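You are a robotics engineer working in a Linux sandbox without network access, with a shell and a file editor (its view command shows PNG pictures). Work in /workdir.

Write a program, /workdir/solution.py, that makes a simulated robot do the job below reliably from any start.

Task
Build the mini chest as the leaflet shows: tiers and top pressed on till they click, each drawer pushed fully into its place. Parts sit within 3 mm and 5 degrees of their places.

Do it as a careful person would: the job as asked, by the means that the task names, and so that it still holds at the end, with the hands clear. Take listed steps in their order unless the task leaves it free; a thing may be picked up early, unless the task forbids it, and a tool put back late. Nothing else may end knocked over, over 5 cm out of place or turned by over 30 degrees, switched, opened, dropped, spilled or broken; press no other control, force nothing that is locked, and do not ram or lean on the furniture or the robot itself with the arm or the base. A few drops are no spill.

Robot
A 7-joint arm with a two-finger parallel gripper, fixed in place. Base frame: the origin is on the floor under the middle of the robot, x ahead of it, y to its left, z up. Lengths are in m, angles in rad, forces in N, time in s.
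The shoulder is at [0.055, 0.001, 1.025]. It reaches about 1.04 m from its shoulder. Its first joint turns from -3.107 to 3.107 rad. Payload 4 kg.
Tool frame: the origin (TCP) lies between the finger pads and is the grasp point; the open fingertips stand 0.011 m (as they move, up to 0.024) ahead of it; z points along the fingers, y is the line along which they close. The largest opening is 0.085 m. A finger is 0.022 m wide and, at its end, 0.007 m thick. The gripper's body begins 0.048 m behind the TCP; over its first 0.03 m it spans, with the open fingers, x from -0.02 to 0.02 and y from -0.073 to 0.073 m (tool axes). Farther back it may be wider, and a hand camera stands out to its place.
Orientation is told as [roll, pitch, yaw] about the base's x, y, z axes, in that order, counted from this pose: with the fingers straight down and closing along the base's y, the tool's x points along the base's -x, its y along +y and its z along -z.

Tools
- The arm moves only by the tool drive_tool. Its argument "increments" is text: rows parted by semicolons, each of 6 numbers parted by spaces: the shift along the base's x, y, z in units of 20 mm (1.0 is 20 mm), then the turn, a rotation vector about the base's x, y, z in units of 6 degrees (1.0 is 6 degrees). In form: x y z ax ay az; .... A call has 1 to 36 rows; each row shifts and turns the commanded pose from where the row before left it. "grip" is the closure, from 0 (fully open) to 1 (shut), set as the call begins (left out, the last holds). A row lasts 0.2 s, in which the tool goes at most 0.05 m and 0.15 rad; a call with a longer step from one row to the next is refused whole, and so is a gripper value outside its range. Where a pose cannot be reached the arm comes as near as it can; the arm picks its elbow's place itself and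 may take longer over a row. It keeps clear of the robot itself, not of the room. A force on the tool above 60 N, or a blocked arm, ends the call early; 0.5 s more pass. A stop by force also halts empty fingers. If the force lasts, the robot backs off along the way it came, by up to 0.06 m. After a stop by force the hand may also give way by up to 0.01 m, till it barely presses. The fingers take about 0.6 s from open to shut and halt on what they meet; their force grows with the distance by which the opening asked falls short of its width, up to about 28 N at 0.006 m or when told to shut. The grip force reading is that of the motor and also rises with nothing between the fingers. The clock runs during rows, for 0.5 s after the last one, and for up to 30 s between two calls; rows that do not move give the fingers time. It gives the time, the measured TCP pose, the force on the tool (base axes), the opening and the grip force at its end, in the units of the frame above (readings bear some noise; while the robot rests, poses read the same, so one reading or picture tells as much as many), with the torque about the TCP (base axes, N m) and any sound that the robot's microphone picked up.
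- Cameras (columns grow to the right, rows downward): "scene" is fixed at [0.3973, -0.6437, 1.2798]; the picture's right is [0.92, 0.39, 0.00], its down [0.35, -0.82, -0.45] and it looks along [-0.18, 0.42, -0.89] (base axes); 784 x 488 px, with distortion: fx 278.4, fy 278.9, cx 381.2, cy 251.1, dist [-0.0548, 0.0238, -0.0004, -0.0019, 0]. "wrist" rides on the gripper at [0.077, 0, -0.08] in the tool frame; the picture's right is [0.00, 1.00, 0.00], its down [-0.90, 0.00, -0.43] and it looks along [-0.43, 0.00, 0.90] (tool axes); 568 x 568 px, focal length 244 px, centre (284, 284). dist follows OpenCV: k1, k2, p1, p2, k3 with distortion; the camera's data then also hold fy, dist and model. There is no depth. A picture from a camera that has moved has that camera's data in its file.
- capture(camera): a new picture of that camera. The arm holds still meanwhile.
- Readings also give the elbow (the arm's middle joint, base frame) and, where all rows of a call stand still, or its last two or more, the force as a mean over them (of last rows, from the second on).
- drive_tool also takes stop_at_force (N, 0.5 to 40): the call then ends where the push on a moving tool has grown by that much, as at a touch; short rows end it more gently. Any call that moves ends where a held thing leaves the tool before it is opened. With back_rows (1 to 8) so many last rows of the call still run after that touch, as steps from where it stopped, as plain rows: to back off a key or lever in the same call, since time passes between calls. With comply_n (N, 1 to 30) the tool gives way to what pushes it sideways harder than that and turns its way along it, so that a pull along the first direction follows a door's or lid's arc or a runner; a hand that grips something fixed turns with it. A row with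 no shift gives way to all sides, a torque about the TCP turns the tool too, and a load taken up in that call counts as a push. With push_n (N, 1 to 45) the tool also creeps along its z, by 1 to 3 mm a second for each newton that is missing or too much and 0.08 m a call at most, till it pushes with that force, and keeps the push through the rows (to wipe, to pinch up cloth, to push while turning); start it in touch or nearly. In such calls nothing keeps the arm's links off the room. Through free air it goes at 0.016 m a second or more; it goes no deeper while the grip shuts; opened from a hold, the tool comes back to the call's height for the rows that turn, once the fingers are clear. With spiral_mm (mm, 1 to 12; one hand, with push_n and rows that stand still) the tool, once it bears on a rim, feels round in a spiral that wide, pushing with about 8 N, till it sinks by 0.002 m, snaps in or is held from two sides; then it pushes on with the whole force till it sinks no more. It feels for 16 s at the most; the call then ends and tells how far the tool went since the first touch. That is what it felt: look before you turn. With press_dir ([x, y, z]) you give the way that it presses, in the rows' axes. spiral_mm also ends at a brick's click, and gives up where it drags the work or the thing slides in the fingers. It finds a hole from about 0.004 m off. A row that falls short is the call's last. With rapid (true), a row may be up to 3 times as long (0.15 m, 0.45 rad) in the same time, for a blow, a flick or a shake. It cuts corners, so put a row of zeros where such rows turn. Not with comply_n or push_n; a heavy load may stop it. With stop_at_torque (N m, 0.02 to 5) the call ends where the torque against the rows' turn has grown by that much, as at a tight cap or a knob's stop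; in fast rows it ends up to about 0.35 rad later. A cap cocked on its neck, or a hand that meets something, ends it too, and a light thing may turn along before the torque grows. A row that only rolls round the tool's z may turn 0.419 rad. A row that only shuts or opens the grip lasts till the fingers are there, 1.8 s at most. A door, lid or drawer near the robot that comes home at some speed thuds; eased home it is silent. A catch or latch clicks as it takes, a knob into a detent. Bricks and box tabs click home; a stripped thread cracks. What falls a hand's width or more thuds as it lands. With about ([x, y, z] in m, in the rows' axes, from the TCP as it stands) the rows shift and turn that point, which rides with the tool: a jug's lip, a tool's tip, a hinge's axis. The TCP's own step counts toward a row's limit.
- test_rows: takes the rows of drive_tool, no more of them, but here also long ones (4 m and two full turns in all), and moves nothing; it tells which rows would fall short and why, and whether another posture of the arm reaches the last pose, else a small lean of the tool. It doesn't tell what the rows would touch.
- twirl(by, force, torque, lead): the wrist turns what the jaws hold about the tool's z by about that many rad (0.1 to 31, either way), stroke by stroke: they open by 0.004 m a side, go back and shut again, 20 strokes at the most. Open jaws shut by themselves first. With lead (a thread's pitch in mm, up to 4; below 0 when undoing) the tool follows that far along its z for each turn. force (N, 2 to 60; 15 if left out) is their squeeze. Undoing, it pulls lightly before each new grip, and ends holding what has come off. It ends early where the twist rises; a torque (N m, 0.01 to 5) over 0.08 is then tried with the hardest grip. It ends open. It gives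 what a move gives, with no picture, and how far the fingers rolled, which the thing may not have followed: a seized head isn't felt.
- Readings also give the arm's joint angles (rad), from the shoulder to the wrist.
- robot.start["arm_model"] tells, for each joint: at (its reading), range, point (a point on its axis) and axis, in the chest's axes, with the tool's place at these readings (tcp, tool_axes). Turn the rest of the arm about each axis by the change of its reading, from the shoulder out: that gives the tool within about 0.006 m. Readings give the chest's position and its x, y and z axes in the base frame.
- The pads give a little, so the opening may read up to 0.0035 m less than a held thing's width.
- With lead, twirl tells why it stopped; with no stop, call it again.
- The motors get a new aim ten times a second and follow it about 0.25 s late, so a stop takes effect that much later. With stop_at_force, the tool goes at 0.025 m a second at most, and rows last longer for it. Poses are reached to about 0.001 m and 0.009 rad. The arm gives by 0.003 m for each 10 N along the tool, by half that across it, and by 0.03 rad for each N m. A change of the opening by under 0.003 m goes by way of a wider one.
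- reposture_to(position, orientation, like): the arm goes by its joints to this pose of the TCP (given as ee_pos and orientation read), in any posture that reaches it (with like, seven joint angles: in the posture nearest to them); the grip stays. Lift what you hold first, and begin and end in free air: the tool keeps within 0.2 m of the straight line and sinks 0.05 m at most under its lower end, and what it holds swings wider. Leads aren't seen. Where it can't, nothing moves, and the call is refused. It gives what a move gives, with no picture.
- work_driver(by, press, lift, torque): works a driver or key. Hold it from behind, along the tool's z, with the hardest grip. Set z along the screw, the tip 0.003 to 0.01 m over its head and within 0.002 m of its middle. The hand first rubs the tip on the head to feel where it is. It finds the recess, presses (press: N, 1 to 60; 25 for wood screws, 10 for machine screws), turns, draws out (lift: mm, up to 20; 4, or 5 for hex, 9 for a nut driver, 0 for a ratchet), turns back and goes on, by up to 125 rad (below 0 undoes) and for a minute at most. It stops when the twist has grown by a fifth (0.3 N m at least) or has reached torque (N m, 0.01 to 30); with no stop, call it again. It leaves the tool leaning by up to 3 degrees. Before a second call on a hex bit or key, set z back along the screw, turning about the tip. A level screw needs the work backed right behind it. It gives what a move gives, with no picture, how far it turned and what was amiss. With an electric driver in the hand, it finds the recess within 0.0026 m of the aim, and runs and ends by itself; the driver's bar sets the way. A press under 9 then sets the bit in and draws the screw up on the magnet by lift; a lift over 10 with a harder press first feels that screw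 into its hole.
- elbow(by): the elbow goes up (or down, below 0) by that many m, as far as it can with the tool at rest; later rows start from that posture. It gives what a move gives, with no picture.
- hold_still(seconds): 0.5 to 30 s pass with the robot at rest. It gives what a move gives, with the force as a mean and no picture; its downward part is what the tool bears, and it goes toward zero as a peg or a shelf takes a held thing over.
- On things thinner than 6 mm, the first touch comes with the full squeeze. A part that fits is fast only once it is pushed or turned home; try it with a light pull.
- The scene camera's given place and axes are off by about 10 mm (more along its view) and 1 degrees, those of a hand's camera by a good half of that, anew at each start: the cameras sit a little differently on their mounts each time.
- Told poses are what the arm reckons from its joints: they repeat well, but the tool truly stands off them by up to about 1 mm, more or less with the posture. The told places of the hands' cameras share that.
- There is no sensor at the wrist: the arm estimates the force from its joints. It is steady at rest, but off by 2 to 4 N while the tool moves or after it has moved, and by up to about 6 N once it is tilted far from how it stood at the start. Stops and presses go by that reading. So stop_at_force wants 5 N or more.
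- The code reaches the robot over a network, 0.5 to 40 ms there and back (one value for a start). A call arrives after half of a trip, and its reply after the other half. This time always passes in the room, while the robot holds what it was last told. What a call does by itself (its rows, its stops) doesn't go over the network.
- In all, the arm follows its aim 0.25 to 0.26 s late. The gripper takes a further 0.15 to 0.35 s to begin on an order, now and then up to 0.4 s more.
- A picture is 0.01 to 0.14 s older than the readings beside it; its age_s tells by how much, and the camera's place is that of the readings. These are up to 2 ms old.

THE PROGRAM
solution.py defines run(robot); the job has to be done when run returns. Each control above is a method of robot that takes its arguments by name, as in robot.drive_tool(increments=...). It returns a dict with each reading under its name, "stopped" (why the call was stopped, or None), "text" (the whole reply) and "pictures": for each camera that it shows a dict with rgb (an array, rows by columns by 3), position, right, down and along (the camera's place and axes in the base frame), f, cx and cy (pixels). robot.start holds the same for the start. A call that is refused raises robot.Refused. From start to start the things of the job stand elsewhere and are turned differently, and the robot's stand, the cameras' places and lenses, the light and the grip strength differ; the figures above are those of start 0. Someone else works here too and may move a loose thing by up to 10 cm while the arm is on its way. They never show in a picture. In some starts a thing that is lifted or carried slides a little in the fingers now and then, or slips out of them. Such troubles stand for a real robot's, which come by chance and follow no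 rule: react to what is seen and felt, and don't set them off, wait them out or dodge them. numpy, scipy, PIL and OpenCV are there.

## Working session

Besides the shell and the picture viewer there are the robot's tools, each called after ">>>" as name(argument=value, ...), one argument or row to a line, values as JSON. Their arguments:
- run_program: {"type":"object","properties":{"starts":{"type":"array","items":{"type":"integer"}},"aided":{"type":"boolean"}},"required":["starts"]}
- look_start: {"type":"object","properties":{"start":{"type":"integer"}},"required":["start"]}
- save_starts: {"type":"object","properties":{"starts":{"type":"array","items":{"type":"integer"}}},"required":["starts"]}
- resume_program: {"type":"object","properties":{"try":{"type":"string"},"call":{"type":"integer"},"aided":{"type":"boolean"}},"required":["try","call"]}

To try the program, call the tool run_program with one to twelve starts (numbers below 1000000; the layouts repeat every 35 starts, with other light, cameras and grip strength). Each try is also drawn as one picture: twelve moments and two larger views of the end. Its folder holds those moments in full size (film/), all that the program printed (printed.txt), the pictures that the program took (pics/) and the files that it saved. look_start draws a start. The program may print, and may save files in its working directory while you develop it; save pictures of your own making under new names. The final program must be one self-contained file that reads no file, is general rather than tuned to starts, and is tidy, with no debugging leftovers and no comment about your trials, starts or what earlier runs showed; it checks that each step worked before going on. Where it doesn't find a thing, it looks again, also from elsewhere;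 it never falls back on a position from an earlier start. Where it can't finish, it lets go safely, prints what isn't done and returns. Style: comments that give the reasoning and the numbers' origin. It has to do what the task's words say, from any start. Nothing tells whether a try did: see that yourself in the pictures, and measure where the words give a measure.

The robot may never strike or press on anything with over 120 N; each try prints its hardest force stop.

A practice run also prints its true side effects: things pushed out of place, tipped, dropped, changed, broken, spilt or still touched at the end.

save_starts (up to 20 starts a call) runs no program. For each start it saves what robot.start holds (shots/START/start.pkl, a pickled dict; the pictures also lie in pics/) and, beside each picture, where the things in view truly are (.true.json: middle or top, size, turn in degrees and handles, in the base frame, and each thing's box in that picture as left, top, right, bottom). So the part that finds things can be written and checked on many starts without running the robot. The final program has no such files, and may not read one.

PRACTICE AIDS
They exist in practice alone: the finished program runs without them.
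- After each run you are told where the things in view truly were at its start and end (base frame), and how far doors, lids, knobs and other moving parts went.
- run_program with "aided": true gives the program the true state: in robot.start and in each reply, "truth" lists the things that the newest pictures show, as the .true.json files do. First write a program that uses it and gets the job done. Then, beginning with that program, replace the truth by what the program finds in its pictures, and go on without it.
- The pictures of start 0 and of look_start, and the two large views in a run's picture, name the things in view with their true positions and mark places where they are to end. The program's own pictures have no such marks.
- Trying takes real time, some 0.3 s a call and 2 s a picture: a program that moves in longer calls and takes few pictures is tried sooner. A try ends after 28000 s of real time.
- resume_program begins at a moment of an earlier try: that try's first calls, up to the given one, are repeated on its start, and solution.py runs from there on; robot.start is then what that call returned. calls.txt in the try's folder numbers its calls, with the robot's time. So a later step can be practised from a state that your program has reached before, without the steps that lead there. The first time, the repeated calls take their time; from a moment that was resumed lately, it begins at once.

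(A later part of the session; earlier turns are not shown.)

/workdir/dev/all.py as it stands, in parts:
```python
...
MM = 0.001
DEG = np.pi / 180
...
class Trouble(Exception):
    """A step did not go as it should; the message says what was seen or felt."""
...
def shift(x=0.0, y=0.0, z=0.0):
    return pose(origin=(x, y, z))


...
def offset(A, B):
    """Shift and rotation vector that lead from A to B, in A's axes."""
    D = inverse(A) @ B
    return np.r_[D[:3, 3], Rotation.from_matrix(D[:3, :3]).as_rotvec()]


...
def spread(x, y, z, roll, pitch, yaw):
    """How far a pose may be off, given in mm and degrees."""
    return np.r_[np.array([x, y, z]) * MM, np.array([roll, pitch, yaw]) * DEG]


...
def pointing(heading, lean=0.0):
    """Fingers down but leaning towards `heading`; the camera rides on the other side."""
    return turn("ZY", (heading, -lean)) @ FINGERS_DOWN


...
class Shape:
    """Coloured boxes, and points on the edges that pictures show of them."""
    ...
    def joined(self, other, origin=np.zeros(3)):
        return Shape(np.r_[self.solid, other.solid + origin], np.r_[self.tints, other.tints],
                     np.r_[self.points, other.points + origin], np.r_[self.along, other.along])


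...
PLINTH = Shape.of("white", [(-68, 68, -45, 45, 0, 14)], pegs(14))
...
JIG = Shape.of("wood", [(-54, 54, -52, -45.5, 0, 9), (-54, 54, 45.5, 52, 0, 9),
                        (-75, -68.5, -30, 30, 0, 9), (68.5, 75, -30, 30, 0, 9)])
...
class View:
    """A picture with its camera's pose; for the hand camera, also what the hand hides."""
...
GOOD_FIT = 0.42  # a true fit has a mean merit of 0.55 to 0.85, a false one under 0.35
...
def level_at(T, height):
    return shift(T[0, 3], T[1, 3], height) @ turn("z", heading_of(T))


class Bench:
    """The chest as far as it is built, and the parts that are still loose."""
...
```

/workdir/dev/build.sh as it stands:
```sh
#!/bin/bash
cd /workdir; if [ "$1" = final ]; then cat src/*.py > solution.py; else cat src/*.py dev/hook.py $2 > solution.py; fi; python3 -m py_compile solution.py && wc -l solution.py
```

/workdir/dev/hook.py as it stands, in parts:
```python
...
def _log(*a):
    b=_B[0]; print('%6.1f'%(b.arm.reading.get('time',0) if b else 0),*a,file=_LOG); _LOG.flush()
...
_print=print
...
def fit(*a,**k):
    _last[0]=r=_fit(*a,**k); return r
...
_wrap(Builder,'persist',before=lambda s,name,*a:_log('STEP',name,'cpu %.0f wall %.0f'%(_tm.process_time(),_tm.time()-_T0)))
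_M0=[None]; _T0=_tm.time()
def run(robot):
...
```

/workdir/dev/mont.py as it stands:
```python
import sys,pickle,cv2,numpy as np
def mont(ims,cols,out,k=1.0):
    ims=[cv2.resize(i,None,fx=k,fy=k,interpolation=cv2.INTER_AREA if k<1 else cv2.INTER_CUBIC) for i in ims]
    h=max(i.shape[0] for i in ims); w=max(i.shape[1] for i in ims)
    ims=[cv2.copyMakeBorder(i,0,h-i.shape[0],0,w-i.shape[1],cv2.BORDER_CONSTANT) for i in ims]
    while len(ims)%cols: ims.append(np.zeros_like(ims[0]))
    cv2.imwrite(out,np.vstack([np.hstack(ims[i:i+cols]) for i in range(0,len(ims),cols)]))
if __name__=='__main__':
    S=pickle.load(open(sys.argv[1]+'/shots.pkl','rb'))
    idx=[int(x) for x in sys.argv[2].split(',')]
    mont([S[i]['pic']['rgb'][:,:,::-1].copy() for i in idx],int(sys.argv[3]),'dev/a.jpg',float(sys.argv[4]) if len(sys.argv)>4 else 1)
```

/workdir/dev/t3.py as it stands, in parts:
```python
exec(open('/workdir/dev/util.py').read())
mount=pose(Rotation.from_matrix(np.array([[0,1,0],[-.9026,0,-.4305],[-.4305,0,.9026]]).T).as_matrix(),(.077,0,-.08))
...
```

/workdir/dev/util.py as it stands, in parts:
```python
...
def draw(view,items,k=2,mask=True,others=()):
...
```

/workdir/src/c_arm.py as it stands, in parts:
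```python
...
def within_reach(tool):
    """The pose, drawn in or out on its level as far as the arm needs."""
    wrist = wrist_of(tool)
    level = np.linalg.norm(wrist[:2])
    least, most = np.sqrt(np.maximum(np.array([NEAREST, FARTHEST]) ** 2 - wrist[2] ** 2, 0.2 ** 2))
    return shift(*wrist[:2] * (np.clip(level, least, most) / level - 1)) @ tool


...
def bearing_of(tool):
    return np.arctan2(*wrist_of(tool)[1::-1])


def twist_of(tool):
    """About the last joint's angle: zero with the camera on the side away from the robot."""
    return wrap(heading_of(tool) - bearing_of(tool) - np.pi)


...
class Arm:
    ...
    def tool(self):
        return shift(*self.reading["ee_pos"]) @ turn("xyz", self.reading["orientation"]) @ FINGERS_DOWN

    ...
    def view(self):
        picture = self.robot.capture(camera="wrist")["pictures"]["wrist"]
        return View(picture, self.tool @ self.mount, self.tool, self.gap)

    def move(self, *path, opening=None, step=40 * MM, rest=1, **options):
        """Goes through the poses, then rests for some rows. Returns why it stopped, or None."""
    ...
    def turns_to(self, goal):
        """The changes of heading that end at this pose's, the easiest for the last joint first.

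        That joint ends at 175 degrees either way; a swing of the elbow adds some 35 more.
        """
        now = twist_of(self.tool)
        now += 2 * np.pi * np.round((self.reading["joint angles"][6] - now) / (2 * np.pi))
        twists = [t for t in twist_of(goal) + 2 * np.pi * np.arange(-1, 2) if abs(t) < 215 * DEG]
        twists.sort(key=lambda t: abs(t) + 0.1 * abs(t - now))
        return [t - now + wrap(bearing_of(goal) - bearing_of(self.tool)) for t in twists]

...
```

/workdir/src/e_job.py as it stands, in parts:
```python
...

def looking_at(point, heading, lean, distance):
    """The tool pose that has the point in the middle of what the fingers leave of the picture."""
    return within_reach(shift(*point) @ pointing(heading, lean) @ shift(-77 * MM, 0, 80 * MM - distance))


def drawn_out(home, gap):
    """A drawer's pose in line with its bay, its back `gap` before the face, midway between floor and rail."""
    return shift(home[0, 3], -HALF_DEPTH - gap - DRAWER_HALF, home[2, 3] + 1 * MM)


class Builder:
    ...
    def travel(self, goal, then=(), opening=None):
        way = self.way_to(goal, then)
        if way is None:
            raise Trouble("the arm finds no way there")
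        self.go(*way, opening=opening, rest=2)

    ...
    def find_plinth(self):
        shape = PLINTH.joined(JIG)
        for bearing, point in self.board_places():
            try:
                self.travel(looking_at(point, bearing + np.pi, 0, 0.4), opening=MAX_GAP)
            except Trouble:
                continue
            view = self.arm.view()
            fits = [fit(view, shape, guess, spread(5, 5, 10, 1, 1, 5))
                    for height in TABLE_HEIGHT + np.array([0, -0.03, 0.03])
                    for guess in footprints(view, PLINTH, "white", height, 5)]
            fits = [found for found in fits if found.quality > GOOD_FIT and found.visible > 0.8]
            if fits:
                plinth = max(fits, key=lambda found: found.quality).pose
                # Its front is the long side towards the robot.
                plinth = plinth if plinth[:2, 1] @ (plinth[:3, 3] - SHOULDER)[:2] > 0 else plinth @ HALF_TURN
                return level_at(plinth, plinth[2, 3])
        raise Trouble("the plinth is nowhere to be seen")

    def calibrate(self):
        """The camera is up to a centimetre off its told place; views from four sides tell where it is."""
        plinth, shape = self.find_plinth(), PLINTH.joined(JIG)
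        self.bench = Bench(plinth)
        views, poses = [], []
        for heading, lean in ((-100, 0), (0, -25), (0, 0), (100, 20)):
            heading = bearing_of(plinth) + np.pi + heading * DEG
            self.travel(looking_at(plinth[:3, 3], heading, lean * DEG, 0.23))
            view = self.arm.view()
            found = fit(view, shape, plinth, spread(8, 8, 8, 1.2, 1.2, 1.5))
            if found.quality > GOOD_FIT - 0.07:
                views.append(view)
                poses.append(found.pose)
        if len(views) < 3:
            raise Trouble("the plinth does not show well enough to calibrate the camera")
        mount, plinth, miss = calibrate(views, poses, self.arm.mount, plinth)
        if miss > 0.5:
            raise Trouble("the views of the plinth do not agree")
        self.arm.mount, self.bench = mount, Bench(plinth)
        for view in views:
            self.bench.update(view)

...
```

```bash
cd /workdir; python3 - <<'E'
p='src/e_job.py'; s=open(p).read()
a=s.index("def looking_at"); b=s.index("def drawn_out")
s=s[:a]+'''def looking_at(point, heading, lean, distance, aside=0.0):
    """The tool pose that has the point in the middle of what the fingers leave of the picture."""
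    return within_reach(shift(*point) @ pointing(heading, lean) @ shift(-77 * MM, aside, 80 * MM - distance))


'''+s[b:]
s=s.replace("""                return level_at(plinth, plinth[2, 3])
""","""                return view, level_at(plinth, plinth[2, 3])
""")
a=s.index("    def calibrate(self)"); b=s.index("        mount, plinth, miss")
s=s[:a]+'''    def calibrate(self):
        """The camera is up to a centimetre off its told place; five views of the plinth tell where it is.

        They differ in heading, lean, distance and place in the picture, as otherwise an
        error of the mount could pass for one of the plinth.
        """
        self.bench = None
        first, plinth = self.find_plinth()
        self.bench = Bench(plinth)
        views, poses = [], []
        for heading, lean, distance, aside in ((-70, 0, 0.19, 0.11), (0, -25, 0.22, 0),
                                               (70, 0, 0.19, -0.11), (150, 25, 0.2, 0)):
            heading = bearing_of(plinth) + np.pi + heading * DEG
            self.travel(looking_at(plinth[:3, 3], heading, lean * DEG, distance, aside))
            views.append(self.arm.view())
        views.insert(0, first)
        fits = [fit(view, PLINTH.joined(JIG), plinth, spread(8, 8, 8, 1.2, 1.2, 1.5)) for view in views]
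        if min(found.quality for found in fits) < GOOD_FIT - 0.1:
            raise Trouble("the plinth does not show well enough to calibrate the camera")
        poses = [found.pose for found in fits]
'''+s[b:]
s=s.replace("""        views, poses = [], []
        for heading, lean, distance""","""        views = [first]
        for heading, lean, distance""").replace("        views.insert(0, first)\n","")
open(p,'w').write(s)
p='src/c_arm.py'; s=open(p).read()
s=s.replace("""        now = twist_of(self.tool)
        now += 2 * np.pi * np.round((self.reading["joint angles"][6] - now) / (2 * np.pi))
""","""        *_, forearm, wrist, last = self.reading["joint angles"]
        now = twist_of(self.tool)
        now += 2 * np.pi * np.round((last + forearm * np.cos(wrist) - now) / (2 * np.pi))
""")
open(p,'w').write(s)
p='dev/hook.py'; s=open(p).read()
s=s.replace("_M0=[None]","""_tr=[0]; _MAXTR=14
def print(*a,**k):
    if 'file' not in k:
        _log('PRINT',*a)
        if ': ' in str(a[0]) and 'Traceback' not in str(a[0]):
            _tr[0]+=1
            if _tr[0]>_MAXTR: raise RuntimeError('too many troubles')
    _print(*a,**k)
np.set_printoptions(suppress=True)
_M0=[None]""")
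open(p,'w').write(s)
E
cat > dev/x1.py <<'E'
def run(robot):
    b=_B[0]=Builder(robot); _M0[0]=b.arm.mount
    b.calibrate(); J=b.bench.jig
    A=J@shift(-.03,-.125,.13)@pointing(np.pi/2,15*DEG)
    b.travel(A); b.arm.move(A,rest=2)
    aim=np.zeros(3); start=b.arm.tool; f=open('x.txt','w')
    def st(tag,d,n=1,rest=1,**k):
        nonlocal aim
        d=np.array(d,float); aim=aim+d; w=J[:3,:3]@d/20/n
        r=robot.drive_tool(increments=';'.join(['%.5f %.5f %.5f 0 0 0'%tuple(w)]*n+['0 0 0 0 0 0']*rest),**k); b.arm.reading=r
        m=J[:3,:3].T@(b.arm.tool[:3,3]-start[:3,3])*1000
        _print(tag,np.round(aim,1),np.round(m,1),'err',np.round(m-aim,1),np.round(offset(start,b.arm.tool)[3:]/DEG,2),r['joint angles'],file=f)
    for i in range(3): st('zero',[0,0,0])
    for i in range(10): st('x',[.25,0,0])
    for i in range(10): st('x',[-.25,0,0])
    for i in range(8): st('z',[0,0,.25])
    for i in range(8): st('z',[0,0,-.25])
    for i in range(12): st('y',[0,1,0])
    for i in range(3): st('y',[0,-12,0]); st('y',[0,12,0])
    for i in range(3): st('yslow',[0,-12,0],6); st('yslow',[0,12,0],6)
    for i in range(2): st('yforce',[0,-12,0],2,stop_at_force=9); st('yforce',[0,12,0],2,stop_at_force=9)
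    f.close(); _pk.dump(_V,open('views.pkl','wb'))
E
dev/build.sh dev dev/x1.py
```

```text
1426 solution.py
```

>>> run_program(
  starts=[1,2],
)

```text
start 1: the program ran to its end; ended at 101 s after 85 calls; force stops 0; side effects: none; picture: runs/012_start1/film.png
truly, at the start (base frame, m): little yellow drawer middle [0.259, -0.747, 0.744], turned -5.0 degrees; little white drawer middle [0.427, -0.183, 0.744], turned -28.0 degrees; little orange drawer middle [0.629, -0.12, 0.744], turned -45.0 degrees; little yellow drawer middle [0.544, -0.067, 0.744], turned -138.0 degrees; little white drawer middle [0.163, -0.677, 0.741], turned -56.0 degrees; little orange drawer middle [0.359, -0.502, 0.744], turned 139.0 degrees; purple drawer tier middle [0.087, -0.547, 0.752], turned -7.0 degrees; teal drawer tier middle [0.727, -0.227, 0.752], turned 95.0 degrees; pink drawer tier middle [0.332, -0.307, 0.752], turned 104.0 degrees; trinket top middle [0.58, -0.304, 0.738], turned -45.0 degrees; blue project board middle [0.414, -0.364, 0.729], turned -135.0 degrees; drawer plinth middle [0.456, -0.406, 0.739], turned -135.0 degrees; mini chest leaflet middle [0.612, -0.577, 0.853], turned -131.0 degrees
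truly, at the end (base frame, m): little yellow drawer middle [0.259, -0.747, 0.744], turned -5.0 degrees; little white drawer middle [0.427, -0.183, 0.744], turned -28.0 degrees; little orange drawer middle [0.629, -0.12, 0.744], turned -45.0 degrees; little white drawer middle [0.163, -0.677, 0.741], turned -56.0 degrees; little orange drawer middle [0.359, -0.502, 0.744], turned 139.0 degrees; purple drawer tier middle [0.087, -0.547, 0.752], turned -7.0 degrees; teal drawer tier middle [0.727, -0.227, 0.752], turned 95.0 degrees; pink drawer tier middle [0.332, -0.307, 0.752], turned 104.0 degrees; trinket top middle [0.58, -0.304, 0.738], turned -45.0 degrees; blue project board middle [0.414, -0.364, 0.729], turned -135.0 degrees; drawer plinth middle [0.456, -0.406, 0.739], turned -135.0 degrees; mini chest leaflet middle [0.612, -0.577, 0.853], turned -131.0 degrees

start 2: the program ran to its end; ended at 104 s after 85 calls; force stops 0; side effects: none; picture: runs/012_start2/film.png
truly, at the start (base frame, m): little yellow drawer middle [0.285, -0.821, 0.74], turned 20.0 degrees; little white drawer middle [0.507, -0.227, 0.744], turned -146.0 degrees; little orange drawer middle [0.679, -0.202, 0.744], turned -24.0 degrees; little yellow drawer middle [0.608, -0.077, 0.743], turned 137.0 degrees; little white drawer middle [0.254, -0.64, 0.744], turned 123.0 degrees; little orange drawer middle [0.425, -0.621, 0.744], turned 145.0 degrees; purple drawer tier middle [0.279, -0.474, 0.752], turned -32.0 degrees; teal drawer tier middle [0.766, -0.281, 0.752], turned -135.0 degrees; pink drawer tier middle [0.423, -0.324, 0.752], turned -157.0 degrees; trinket top middle [0.651, -0.375, 0.738], turned -45.0 degrees; blue project board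 middle [0.484, -0.435, 0.729], turned -135.0 degrees; drawer plinth middle [0.527, -0.477, 0.739], turned -135.0 degrees
truly, at the end (base frame, m): little yellow drawer middle [0.285, -0.821, 0.74], turned 20.0 degrees; little white drawer middle [0.507, -0.227, 0.744], turned -146.0 degrees; little orange drawer middle [0.679, -0.202, 0.744], turned -24.0 degrees; little white drawer middle [0.254, -0.64, 0.744], turned 123.0 degrees; little orange drawer middle [0.425, -0.621, 0.744], turned 145.0 degrees; purple drawer tier middle [0.279, -0.474, 0.752], turned -32.0 degrees; teal drawer tier middle [0.766, -0.281, 0.752], turned -135.0 degrees; pink drawer tier middle [0.423, -0.324, 0.752], turned -157.0 degrees; trinket top middle [0.651, -0.375, 0.738], turned -45.0 degrees; blue project board middle [0.484, -0.435, 0.729], turned -135.0 degrees; drawer plinth middle [0.527, -0.477, 0.739], turned -135.0 degrees; mini chest leaflet middle [0.678, -0.634, 0.853], turned -136.0 degrees
```

```bash
cd /workdir; ls runs; grep -h "CAL" runs/01[23]*/log.txt; cat runs/012_start1/x.txt
```

```text
002_start1
004_start1
005_start1
006_start1
007_start1
008_start1
009_start1
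010_start1
011_start1
012_start1
012_start2
  24.1 CAL (456.3 -406.7 727.0 | 0.0 0.0 -135.1) (5.2 2.0 3.3 | -0.2 0.3 0.0)
  24.0 CAL (527.1 -477.5 728.2 | 0.0 0.0 -134.9) (-1.3 -1.5 -9.3 | -0.1 -0.1 0.4)
zero [0. 0. 0.] [0.  0.  0.1] err [0.  0.  0.1] [0. 0. 0.] [-1.456, 0.717, -1.093, 2.046, 1.129, 0.764, 2.049]
zero [0. 0. 0.] [0.  0.  0.1] err [0.  0.  0.1] [0. 0. 0.] [-1.456, 0.717, -1.093, 2.046, 1.129, 0.764, 2.049]
zero [0. 0. 0.] [0.  0.  0.1] err [0.  0.  0.1] [0. 0. 0.] [-1.456, 0.717, -1.093, 2.046, 1.129, 0.764, 2.049]
x [0.2 0.  0. ] [0.  0.  0.1] err [-0.2  0.   0.1] [0. 0. 0.] [-1.456, 0.717, -1.093, 2.046, 1.129, 0.764, 2.049]
x [0.5 0.  0. ] [-0.1  0.1  0.1] err [-0.6  0.1  0.1] [0. 0. 0.] [-1.456, 0.717, -1.093, 2.046, 1.129, 0.764, 2.049]
x [0.8 0.  0. ] [1.2 0.2 0.1] err [0.5 0.2 0.1] [0. 0. 0.] [-1.457, 0.717, -1.093, 2.046, 1.129, 0.764, 2.051]
x [1. 0. 0.] [1.1 0.1 0. ] err [0.1 0.1 0. ] [0. 0. 0.] [-1.457, 0.717, -1.093, 2.046, 1.129, 0.764, 2.051]
x [1.2 0.  0. ] [1.2 0.1 0.1] err [-0.   0.1  0.1] [0. 0. 0.] [-1.457, 0.717, -1.093, 2.046, 1.129, 0.764, 2.051]
x [1.5 0.  0. ] [1.1 0.1 0.1] err [-0.4  0.1  0.1] [0. 0. 0.] [-1.457, 0.717, -1.093, 2.046, 1.129, 0.764, 2.051]
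x [1.8 0.  0. ] [2.3 0.5 0. ] err [0.6 0.5 0. ] [0. 0. 0.] [-1.461, 0.719, -1.093, 2.046, 1.129, 0.764, 2.054]
x [2. 0. 0.] [2.3 0.4 0. ] err [0.3 0.4 0. ] [0. 0. 0.] [-1.461, 0.719, -1.093, 2.046, 1.129, 0.764, 2.054]
x [2.2 0.  0. ] [2.3 0.4 0. ] err [0.  0.4 0. ] [0. 0. 0.] [-1.461, 0.719, -1.093, 2.046, 1.129, 0.764, 2.054]
x [2.5 0.  0. ] [3.  0.4 0.1] err [0.5 0.4 0.1] [0. 0. 0.] [-1.464, 0.719, -1.094, 2.046, 1.127, 0.764, 2.058]
x [2.2 0.  0. ] [3.  0.3 0.1] err [0.7 0.3 0.1] [0. 0. 0.] [-1.464, 0.719, -1.094, 2.046, 1.127, 0.764, 2.058]
x [2. 0. 0.] [2.1 0.3 0. ] err [0.1 0.3 0. ] [0. 0. 0.] [-1.461, 0.717, -1.093, 2.046, 1.129, 0.764, 2.054]
x [1.8 0.  0. ] [2.1 0.3 0. ] err [0.4 0.3 0. ] [0. 0. 0.] [-1.461, 0.717, -1.093, 2.046, 1.129, 0.764, 2.054]
x [1.5 0.  0. ] [2.1 0.3 0. ] err [0.6 0.3 0. ] [0. 0. 0.] [-1.461, 0.719, -1.093, 2.046, 1.129, 0.764, 2.054]
x [1.2 0.  0. ] [1.2 0.1 0.2] err [-0.   0.1  0.2] [0. 0. 0.] [-1.457, 0.717, -1.093, 2.046, 1.129, 0.764, 2.051]
x [1. 0. 0.] [1.2 0.1 0.2] err [0.2 0.1 0.2] [0. 0. 0.] [-1.457, 0.717, -1.093, 2.046, 1.129, 0.764, 2.051]
x [0.8 0.  0. ] [1.2 0.1 0.2] err [0.5 0.1 0.2] [0. 0. 0.] [-1.457, 0.717, -1.093, 2.046, 1.129, 0.764, 2.051]
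x [0.5 0.  0. ] [1.2 0.1 0.2] err [0.7 0.1 0.2] [0. 0. 0.] [-1.457, 0.717, -1.093, 2.046, 1.129, 0.764, 2.051]
x [0.2 0.  0. ] [0.1 0.2 0.2] err [-0.2  0.2  0.2] [0. 0. 0.] [-1.456, 0.717, -1.093, 2.046, 1.129, 0.764, 2.049]
x [0. 0. 0.] [0.1 0.2 0.2] err [0.1 0.2 0.2] [0. 0. 0.] [-1.456, 0.717, -1.093, 2.046, 1.129, 0.764, 2.049]
z [0.  0.  0.2] [0.1 0.2 0.2] err [ 0.1  0.2 -0. ] [0. 0. 0.] [-1.456, 0.717, -1.093, 2.046, 1.129, 0.764, 2.049]
z [0.  0.  0.5] [0.1 0.2 0.2] err [ 0.1  0.2 -0.3] [0. 0. 0.] [-1.456, 0.717, -1.093, 2.046, 1.129, 0.764, 2.049]
z [0.  0.  0.8] [0.1 0.2 0.2] err [ 0.1  0.2 -0.5] [0. 0. 0.] [-1.456, 0.717, -1.093, 2.046, 1.129, 0.764, 2.049]
z [0. 0. 1.] [0.1 0.2 0.2] err [ 0.1  0.2 -0.8] [0. 0. 0.] [-1.456, 0.717, -1.093, 2.046, 1.129, 0.764, 2.049]
z [0.  0.  1.2] [0.1 0.2 0.2] err [ 0.1  0.2 -1. ] [0. 0. 0.] [-1.456, 0.717, -1.093, 2.046, 1.129, 0.764, 2.049]
z [0.  0.  1.5] [0.1 0.7 0.7] err [ 0.1  0.7 -0.8] [0. 0. 0.] [-1.456, 0.717, -1.093, 2.044, 1.126, 0.764, 2.051]
z [0.  0.  1.8] [0.1 0.7 0.7] err [ 0.1  0.7 -1. ] [0. 0. 0.] [-1.456, 0.717, -1.093, 2.044, 1.126, 0.766, 2.051]
z [0. 0. 2.] [0.1 0.6 0.7] err [ 0.1  0.6 -1.3] [0. 0. 0.] [-1.456, 0.717, -1.093, 2.044, 1.126, 0.764, 2.051]
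z [0.  0.  1.8] [0.1 0.6 0.7] err [ 0.1  0.6 -1. ] [0. 0. 0.] [-1.456, 0.717, -1.093, 2.044, 1.126, 0.764, 2.051]
z [0.  0.  1.5] [0.1 0.6 0.7] err [ 0.1  0.6 -0.8] [0. 0. 0.] [-1.456, 0.717, -1.093, 2.044, 1.126, 0.766, 2.051]
z [0.  0.  1.2] [0.1 0.7 0.7] err [ 0.1  0.7 -0.5] [0. 0. 0.] [-1.456, 0.717, -1.093, 2.044, 1.126, 0.766, 2.051]
z [0. 0. 1.] [0.1 0.7 0.7] err [ 0.1  0.7 -0.3] [0. 0. 0.] [-1.456, 0.717, -1.093, 2.044, 1.126, 0.766, 2.051]
z [0.  0.  0.8] [0.1 0.7 0.7] err [ 0.1  0.7 -0. ] [0. 0. 0.] [-1.456, 0.717, -1.093, 2.044, 1.126, 0.766, 2.051]
z [0.  0.  0.5] [-0.1  0.2 -0.3] err [-0.1  0.2 -0.8] [0. 0. 0.] [-1.454, 0.719, -1.091, 2.046, 1.129, 0.763, 2.049]
z [0.  0.  0.2] [ 0.1  0.3 -0.1] err [ 0.1  0.3 -0.3] [0. 0. 0.] [-1.454, 0.719, -1.091, 2.046, 1.129, 0.763, 2.049]
z [0. 0. 0.] [ 0.1  0.3 -0.2] err [ 0.1  0.3 -0.2] [0. 0. 0.] [-1.454, 0.719, -1.091, 2.046, 1.129, 0.763, 2.049]
y [0. 1. 0.] [-0.1  1.3 -0.7] err [-0.1  0.3 -0.7] [0. 0. 0.] [-1.452, 0.721, -1.089, 2.042, 1.129, 0.764, 2.049]
y [0. 2. 0.] [-0.4  2.6 -0.4] err [-0.4  0.6 -0.4] [0. 0. 0.] [-1.45, 0.721, -1.089, 2.039, 1.129, 0.766, 2.051]
y [0. 3. 0.] [-0.5  3.2 -0.5] err [-0.5  0.2 -0.5] [0. 0. 0.] [-1.449, 0.723, -1.087, 2.037, 1.129, 0.768, 2.053]
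y [0. 4. 0.] [ 0.3  4.6 -0.6] err [ 0.3  0.6 -0.6] [0. 0. 0.] [-1.45, 0.724, -1.087, 2.033, 1.127, 0.768, 2.056]
y [0. 5. 0.] [ 0.3  5.5 -0.6] err [ 0.3  0.5 -0.6] [0. 0. 0.] [-1.449, 0.726, -1.087, 2.03, 1.127, 0.77, 2.058]
y [0. 6. 0.] [-0.2  6.3 -0.8] err [-0.2  0.3 -0.8] [0. 0. 0.] [-1.447, 0.728, -1.086, 2.026, 1.127, 0.771, 2.058]
y [0. 7. 0.] [-0.3  7.5 -0.6] err [-0.3  0.5 -0.6] [0. 0. 0.] [-1.445, 0.73, -1.086, 2.025, 1.127, 0.771, 2.059]
y [0. 8. 0.] [-0.6  8.3 -0.8] err [-0.6  0.3 -0.8] [0. 0. 0.] [-1.443, 0.731, -1.084, 2.021, 1.127, 0.773, 2.059]
y [0. 9. 0.] [ 0.3  9.6 -0.8] err [ 0.3  0.6 -0.8] [0. 0. 0.] [-1.443, 0.733, -1.084, 2.018, 1.126, 0.775, 2.065]
y [ 0. 10.  0.] [ 0.2 10.4 -0.7] err [ 0.2  0.4 -0.7] [0. 0. 0.] [-1.442, 0.735, -1.084, 2.014, 1.126, 0.777, 2.065]
y [ 0. 11.  0.] [-0.2 11.2 -0.9] err [-0.2  0.2 -0.9] [0. 0. 0.] [-1.44, 0.737, -1.082, 2.012, 1.126, 0.777, 2.066]
y [ 0. 12.  0.] [-0.3 12.4  0.1] err [-0.3  0.4  0.1] [0. 0. 0.] [-1.44, 0.737, -1.084, 2.007, 1.122, 0.78, 2.07]
y [0. 0. 0.] [-0.3  0.1  0.2] err [-0.3  0.1  0.2] [ 0.11  0.29 -0.  ] [-1.449, 0.717, -1.089, 2.039, 1.119, 0.771, 2.056]
y [ 0. 12.  0.] [-0.1 11.9 -1.2] err [-0.1 -0.1 -1.2] [ 0.11  0.4  -0.  ] [-1.436, 0.738, -1.08, 2.004, 1.115, 0.785, 2.077]
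y [0. 0. 0.] [-0.1  0.6 -0.3] err [-0.1  0.6 -0.3] [ 0.11  0.4  -0.  ] [-1.447, 0.717, -1.086, 2.039, 1.119, 0.768, 2.056]
y [ 0. 12.  0.] [ 0.3 12.3 -0.5] err [ 0.3  0.3 -0.5] [ 0.11  0.4  -0.  ] [-1.436, 0.737, -1.08, 2.002, 1.112, 0.785, 2.08]
y [0. 0. 0.] [-0.1  0.5 -0.4] err [-0.1  0.5 -0.4] [ 0.11  0.34 -0.  ] [-1.447, 0.716, -1.084, 2.039, 1.117, 0.766, 2.058]
y [ 0. 12.  0.] [-0.  11.9 -0.6] err [-0.  -0.1 -0.6] [ 0.11  0.4  -0.  ] [-1.435, 0.735, -1.079, 2.002, 1.11, 0.784, 2.082]
yslow [0. 0. 0.] [-0.3  0.1 -0.5] err [-0.3  0.1 -0.5] [ 0.11  0.34 -0.  ] [-1.445, 0.714, -1.08, 2.04, 1.115, 0.764, 2.058]
yslow [ 0. 12.  0.] [-0.2 12.3 -0.6] err [-0.2  0.3 -0.6] [ 0.11  0.46 -0.  ] [-1.433, 0.735, -1.075, 2.002, 1.108, 0.782, 2.082]
yslow [0. 0. 0.] [-0.1  1.  -0.5] err [-0.1  1.  -0.5] [ 0.11  0.46 -0.  ] [-1.45, 0.723, -1.091, 2.037, 1.122, 0.773, 2.054]
yslow [ 0. 12.  0.] [-0.5 12.2 -0.2] err [-0.5  0.2 -0.2] [ 0.11  0.46 -0.  ] [-1.438, 0.74, -1.086, 2.002, 1.115, 0.791, 2.077]
yslow [0. 0. 0.] [-0.2  0.8 -0.1] err [-0.2  0.8 -0.1] [ 0.11  0.46 -0.  ] [-1.449, 0.719, -1.089, 2.039, 1.121, 0.771, 2.056]
yslow [ 0. 12.  0.] [ 0.1 12.  -0.1] err [ 0.1 -0.  -0.1] [ 0.11  0.46 -0.  ] [-1.438, 0.738, -1.084, 2.002, 1.114, 0.789, 2.079]
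yforce [0. 0. 0.] [-0.   0.6 -0.3] err [-0.   0.6 -0.3] [ 0.11  0.46 -0.  ] [-1.449, 0.717, -1.086, 2.039, 1.119, 0.77, 2.058]
yforce [ 0. 12.  0.] [-0.1 12.5  0. ] err [-0.1  0.5  0. ] [ 0.11  0.46 -0.  ] [-1.435, 0.737, -1.08, 2.0, 1.11, 0.787, 2.08]
yforce [0. 0. 0.] [ 0.4  1.1 -0.1] err [ 0.4  1.1 -0.1] [ 0.11  0.34 -0.  ] [-1.447, 0.717, -1.084, 2.037, 1.115, 0.768, 2.059]
yforce [ 0. 12.  0.] [-0.2 13.  -0.2] err [-0.2  1.  -0.2] [ 0.11  0.4  -0.  ] [-1.433, 0.737, -1.079, 2.0, 1.108, 0.785, 2.082]
```

```bash
cd /workdir; cat > dev/show.py <<'E'
# usage: show.py RUN i,j,k cols scale
exec(open('/workdir/dev/util.py').read())
def load(run):
    V=pickle.load(open(run+'/views.pkl','rb')); F=sorted(glob.glob(run+'/pics/*_wrist.png'),key=lambda f:int(os.path.basename(f).split('_')[0]))[1:]
    def get(i):
        d=V[i]; pic=dict(d['pic'],rgb=cv2.imread(F[i])[:,:,::-1].copy()); return View(pic,d['camera'],d['tool'],d['gap'])
    return V,get
if __name__=='__main__':
    run=glob.glob('/workdir/runs/'+sys.argv[1]+'*')[0]; V,get=load(run); ims=[]; k=float(sys.argv[4]) if len(sys.argv)>4 else 1
    for i in map(int,sys.argv[2].split(',')):
        v=get(i); fits=V[i]['fits'] if len(sys.argv)<6 else []
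        hid=lambda tag:[(s[0],T) for t,s,T,q in fits if t!=tag and t in('held','chest')]
        im=draw(v,[(Shape(*s),T,'%.2f'%q,hid(t)) for t,s,T,q in fits if q>.3],max(k,1),mask=False); cv2.putText(im,str(i),(5,25),0,.9,(0,0,255),2); ims.append(im)
    mont(ims,int(sys.argv[3]),'/workdir/dev/a.jpg',min(k,1))
E
python3 dev/show.py 011 5,7,11,13,19,20,21,22,23 3 1
```

```text
(no output)
```

View /workdir/dev/a.jpg

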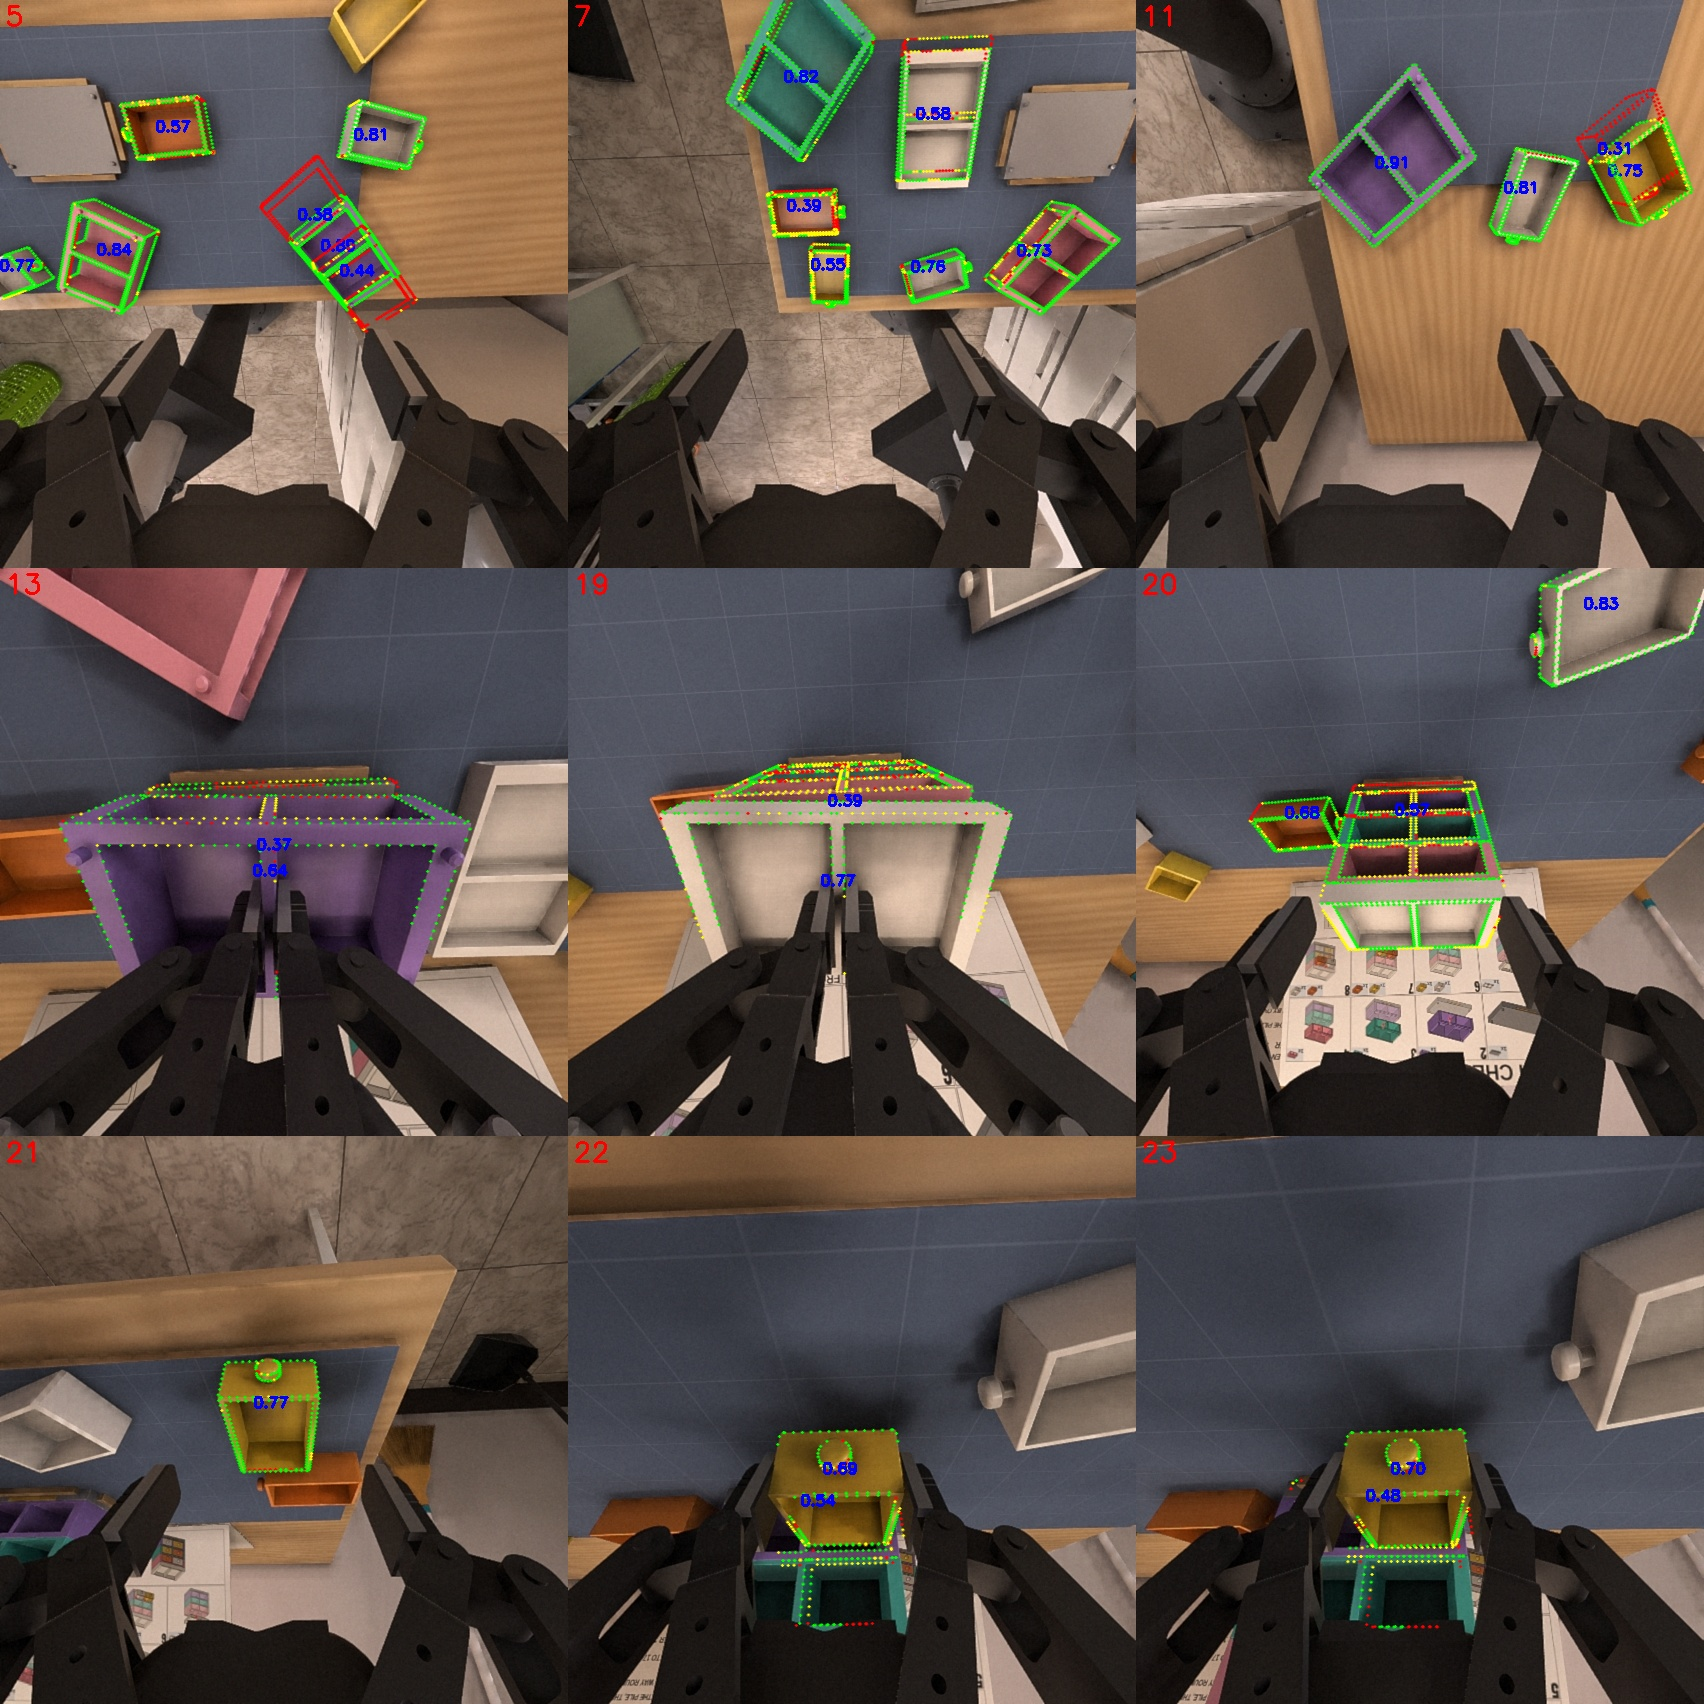

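```bash
cd /workdir; grep -n "push_n\|snap" runs/011_start1/log.txt | cut -c150-420; cat runs/011_start1/printed.txt | head -3; tail -1 runs/011_start1/log.txt
```

```text
p 0.0048 q7 2.567 elb 1.2231 stopped in row 6: it sank and bears again, or is held from two sides; the commanded pose is now the measured one snap 16.0s
p 0.0048 q7 2.637 elb 1.221 stopped in row 6: it sank and bears again, or is held from two sides; the commanded pose is now the measured one snap, pop 9.4s
 gap 0.0048 q7 2.608 elb 1.259 stopped in row 6: it sank and bears again, or is held from two sides; the commanded pose is now the measured one snap, pop 11.0s
.3s
 gap 0.0048 q7 2.632 elb 1.2699 stopped in row 6: it sank and bears again, or is held from two sides; the commanded pose is now the measured one snap, pop 15.0s
4.8s
449 stopped in row 3: the force on the tool changed by as much as was asked; the commanded pose now lies on the row's line, as far along as the tool got snap 3.4s

left drawer of row 1: the yellow drawer does not go into its bay
left drawer of row 1: the yellow drawer does not go into its bay
left drawer of row 1: the yellow drawer does not go into its bay
 703.1 END cpu 54 wall 1473
```

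```bash
cd /workdir; grep -n "snap\|pop" runs/011_start1/log.txt | cut -c1-200; grep -n "snap\|pop" runs/009_start1/printed.txt runs/008_start1/printed.txt | cut -c1-200; grep -n "1.3449 stopped.*snap" -B8 -A4 runs/011_start1/log.txt | cut -c1-170
```

```text
138:  92.3   move 1 {'push_n': 25, 'spiral_mm': 3, 'press_dir': [0, 0, -1], 'rest': 5} at [ 0.4  1.1 53.2] err [ 3.  -2.2 -6.4] F [-0.3 -1.6 -0.5] gap 0.0048 q7 2.567 elb 1.2231 stopped in row 6: it s
160: 119.8   move 1 {'push_n': 25, 'spiral_mm': 3, 'press_dir': [0, 0, -1], 'rest': 5} at [-0.1  1.7 93.4] err [ 1.  -1.8 -7. ] F [ 0.3 -1.1  0.4] gap 0.0048 q7 2.637 elb 1.221 stopped in row 6: it sa
184: 149.7   move 1 {'push_n': 25, 'spiral_mm': 3, 'press_dir': [0, 0, -1], 'rest': 5} at [ -0.2   1.  133. ] err [ 1.  -0.5 -6.9] F [ 1.1 -1.3 -1.2] gap 0.0048 q7 2.608 elb 1.259 stopped in row 6: it
185: 151.6   move 1 {'opening': 0.018, 'rest': 4} at [ -0.3   1.2 133. ] err [-0.1  0.2  0. ] F [ 1.1 -0.2 -1.6] gap 0.018 q7 2.608 elb 1.259  snap 3.3s
208: 178.5   move 1 {'push_n': 25, 'spiral_mm': 3, 'press_dir': [0, 0, -1], 'rest': 5} at [ -0.6   0.3 166.1] err [ 0.6 -1.3 -6. ] F [ 0.9 -1.  -1.4] gap 0.0048 q7 2.632 elb 1.2699 stopped in row 6: i
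209: 180.8   move 1 {'opening': 0.018, 'rest': 4} at [ -0.6   1.3 165.7] err [-0.   1.  -0.4] F [ 0.7 -0.8 -1.8] gap 0.018 q7 2.634 elb 1.2701  snap 4.8s
240: 207.6   move 1 {'stop_at_force': 7, 'step': 0.005} at [ -31.6 -122.5   47.7] err [ 0.4 -9.8  0. ] F [ 0.6 -2.  -1.8] gap 0.0548 q7 1.056 elb 1.3401 stopped in row 3: the force on the tool changed
279: 229.4   move 1 {'stop_at_force': 7, 'step': 0.005} at [ -33.5 -122.4   47.5] err [-0.1 -9.6 -0.2] F [ 1.7 -1.2 -1.4] gap 0.0548 q7 1.114 elb 1.3449 stopped in row 3: the force on the tool changed
377: 291.5   move 1 {'stop_at_force': 7, 'step': 0.005} at [ -34.6 -122.9   47.1] err [-0.4 -9.4 -0.4] F [-0.4 -1.3 -1.3] gap 0.0545 q7 0.939 elb 1.351 stopped in row 3: the force on the tool changed 
386: 294.9   move 1 {'step': 0.01} at [ -33.6 -122.9   48.4] err [-0.1  0.4  0.4] F [ 0.7 -1.1 -2.5] gap 0.0545 q7 0.93 elb 1.3508  snap 1.5s
runs/009_start1/printed.txt:2:spiral 21.2 [0.4551, -0.4047, 0.7841] [0.0, 0.0, -0.784] [-1.9, -0.7, 0.4] stopped in row 3: it sank and bears again, or is held from two sides; the commanded pose is now
271- 222.4     held q 0.68 vis 0.82 (2.3 0.4 0.5 | 1.7 0.3 0.2) in chest (-29.0 -107.6 18.1 | 0.2 -0.1 0.0)
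272- 222.4     chest q 0.45 vis 0.16 (1.7 -0.9 1.4 | 0.1 0.4 -0.9)
273- 223.8   move 1 {'step': 0.01} at [ -33.6 -128.5   47.2] err [ 0.1  0.3 -0.4] F [ 0.1 -0.6 -2. ] gap 0.0548 q7 1.059 elb 1.3432   2.5s
274- 224.7   move 1 {'step': 0.01} at [ -33.7 -123.6   48. ] err [-0.2 -0.8  0.3] F [ 1.1  0.5 -1.4] gap 0.0548 q7 1.086 elb 1.344   2.5s
275- 225.6   move 1 {'step': 0.01} at [ -34.  -122.5   48.5] err [-0.4  0.3  0.8] F [ 0.6 -0.5 -0.2] gap 0.0548 q7 1.089 elb 1.344   1.4s
276- 226.5   move 1 {'step': 0.01} at [ -32.7 -122.5   47.2] err [ 0.9  0.3 -0.5] F [-0.4 -0.6 -0.7] gap 0.0548 q7 1.086 elb 1.343   1.7s
277- 227.4   move 1 {'step': 0.01} at [ -34.1 -122.8   47. ] err [-0.5 -0.  -0.7] F [-0.2 -0.4 -1.7] gap 0.0548 q7 1.084 elb 1.3431   1.5s
278- 228.3   move 1 {'step': 0.01} at [ -33.6 -123.3   47.8] err [-0.  -0.5  0.1] F [ 0.3  0.4 -1.7] gap 0.0548 q7 1.105 elb 1.3449   1.8s
279: 229.4   move 1 {'stop_at_force': 7, 'step': 0.005} at [ -33.5 -122.4   47.5] err [-0.1 -9.6 -0.2] F [ 1.7 -1.2 -1.4] gap 0.0548 q7 1.114 elb 1.3449 stopped in row 3:
280- 229.4 view 29
281- 229.4     held q 0.68 vis 0.81 (2.4 0.3 0.7 | 1.8 0.3 0.1) in chest (-30.9 -89.5 17.7 | -0.4 0.2 -0.3)
282- 229.4     chest q 0.49 vis 0.13 (1.4 -0.8 1.1 | -0.1 0.6 -1.3)
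283- 230.6   move 1 {} at [ -33.4 -141.5   48.2] err [ 0.4 -0.   0.7] F [ 0.   0.  -2.4] gap 0.0548 q7 1.012 elb 1.344   3.1s
```

```bash
cd /workdir; grep -n "snap\|pop" runs/011_start1/log.txt | awk '{print $1,$2,$5,$6,$(NF-3),$(NF-2),$(NF-1)}'; sed -n 1,12p runs/011_start1/calls.txt; grep -c . runs/011_start1/calls.txt
```

```text
138: 92.3 {'push_n': 25, measured one snap
160: 119.8 {'push_n': 25, one snap, pop
184: 149.7 {'push_n': 25, one snap, pop
185: 151.6 {'opening': 0.018, elb 1.259 snap
208: 178.5 {'push_n': 25, one snap, pop
209: 180.8 {'opening': 0.018, elb 1.2701 snap
240: 207.6 {'stop_at_force': 7, tool got pop
279: 229.4 {'stop_at_force': 7, tool got snap
377: 291.5 {'stop_at_force': 7, tool got pop
386: 294.9 {'step': 0.01} elb 1.3508 snap
1 0.8 s test_rows
2 5.1 s drive_tool
3 5.1 s capture
4 6.7 s test_rows
5 10.7 s drive_tool
6 10.7 s capture
7 10.8 s test_rows
8 15.9 s drive_tool
9 15.9 s capture
10 16.1 s test_rows
11 18.8 s drive_tool
12 18.8 s capture
674
```

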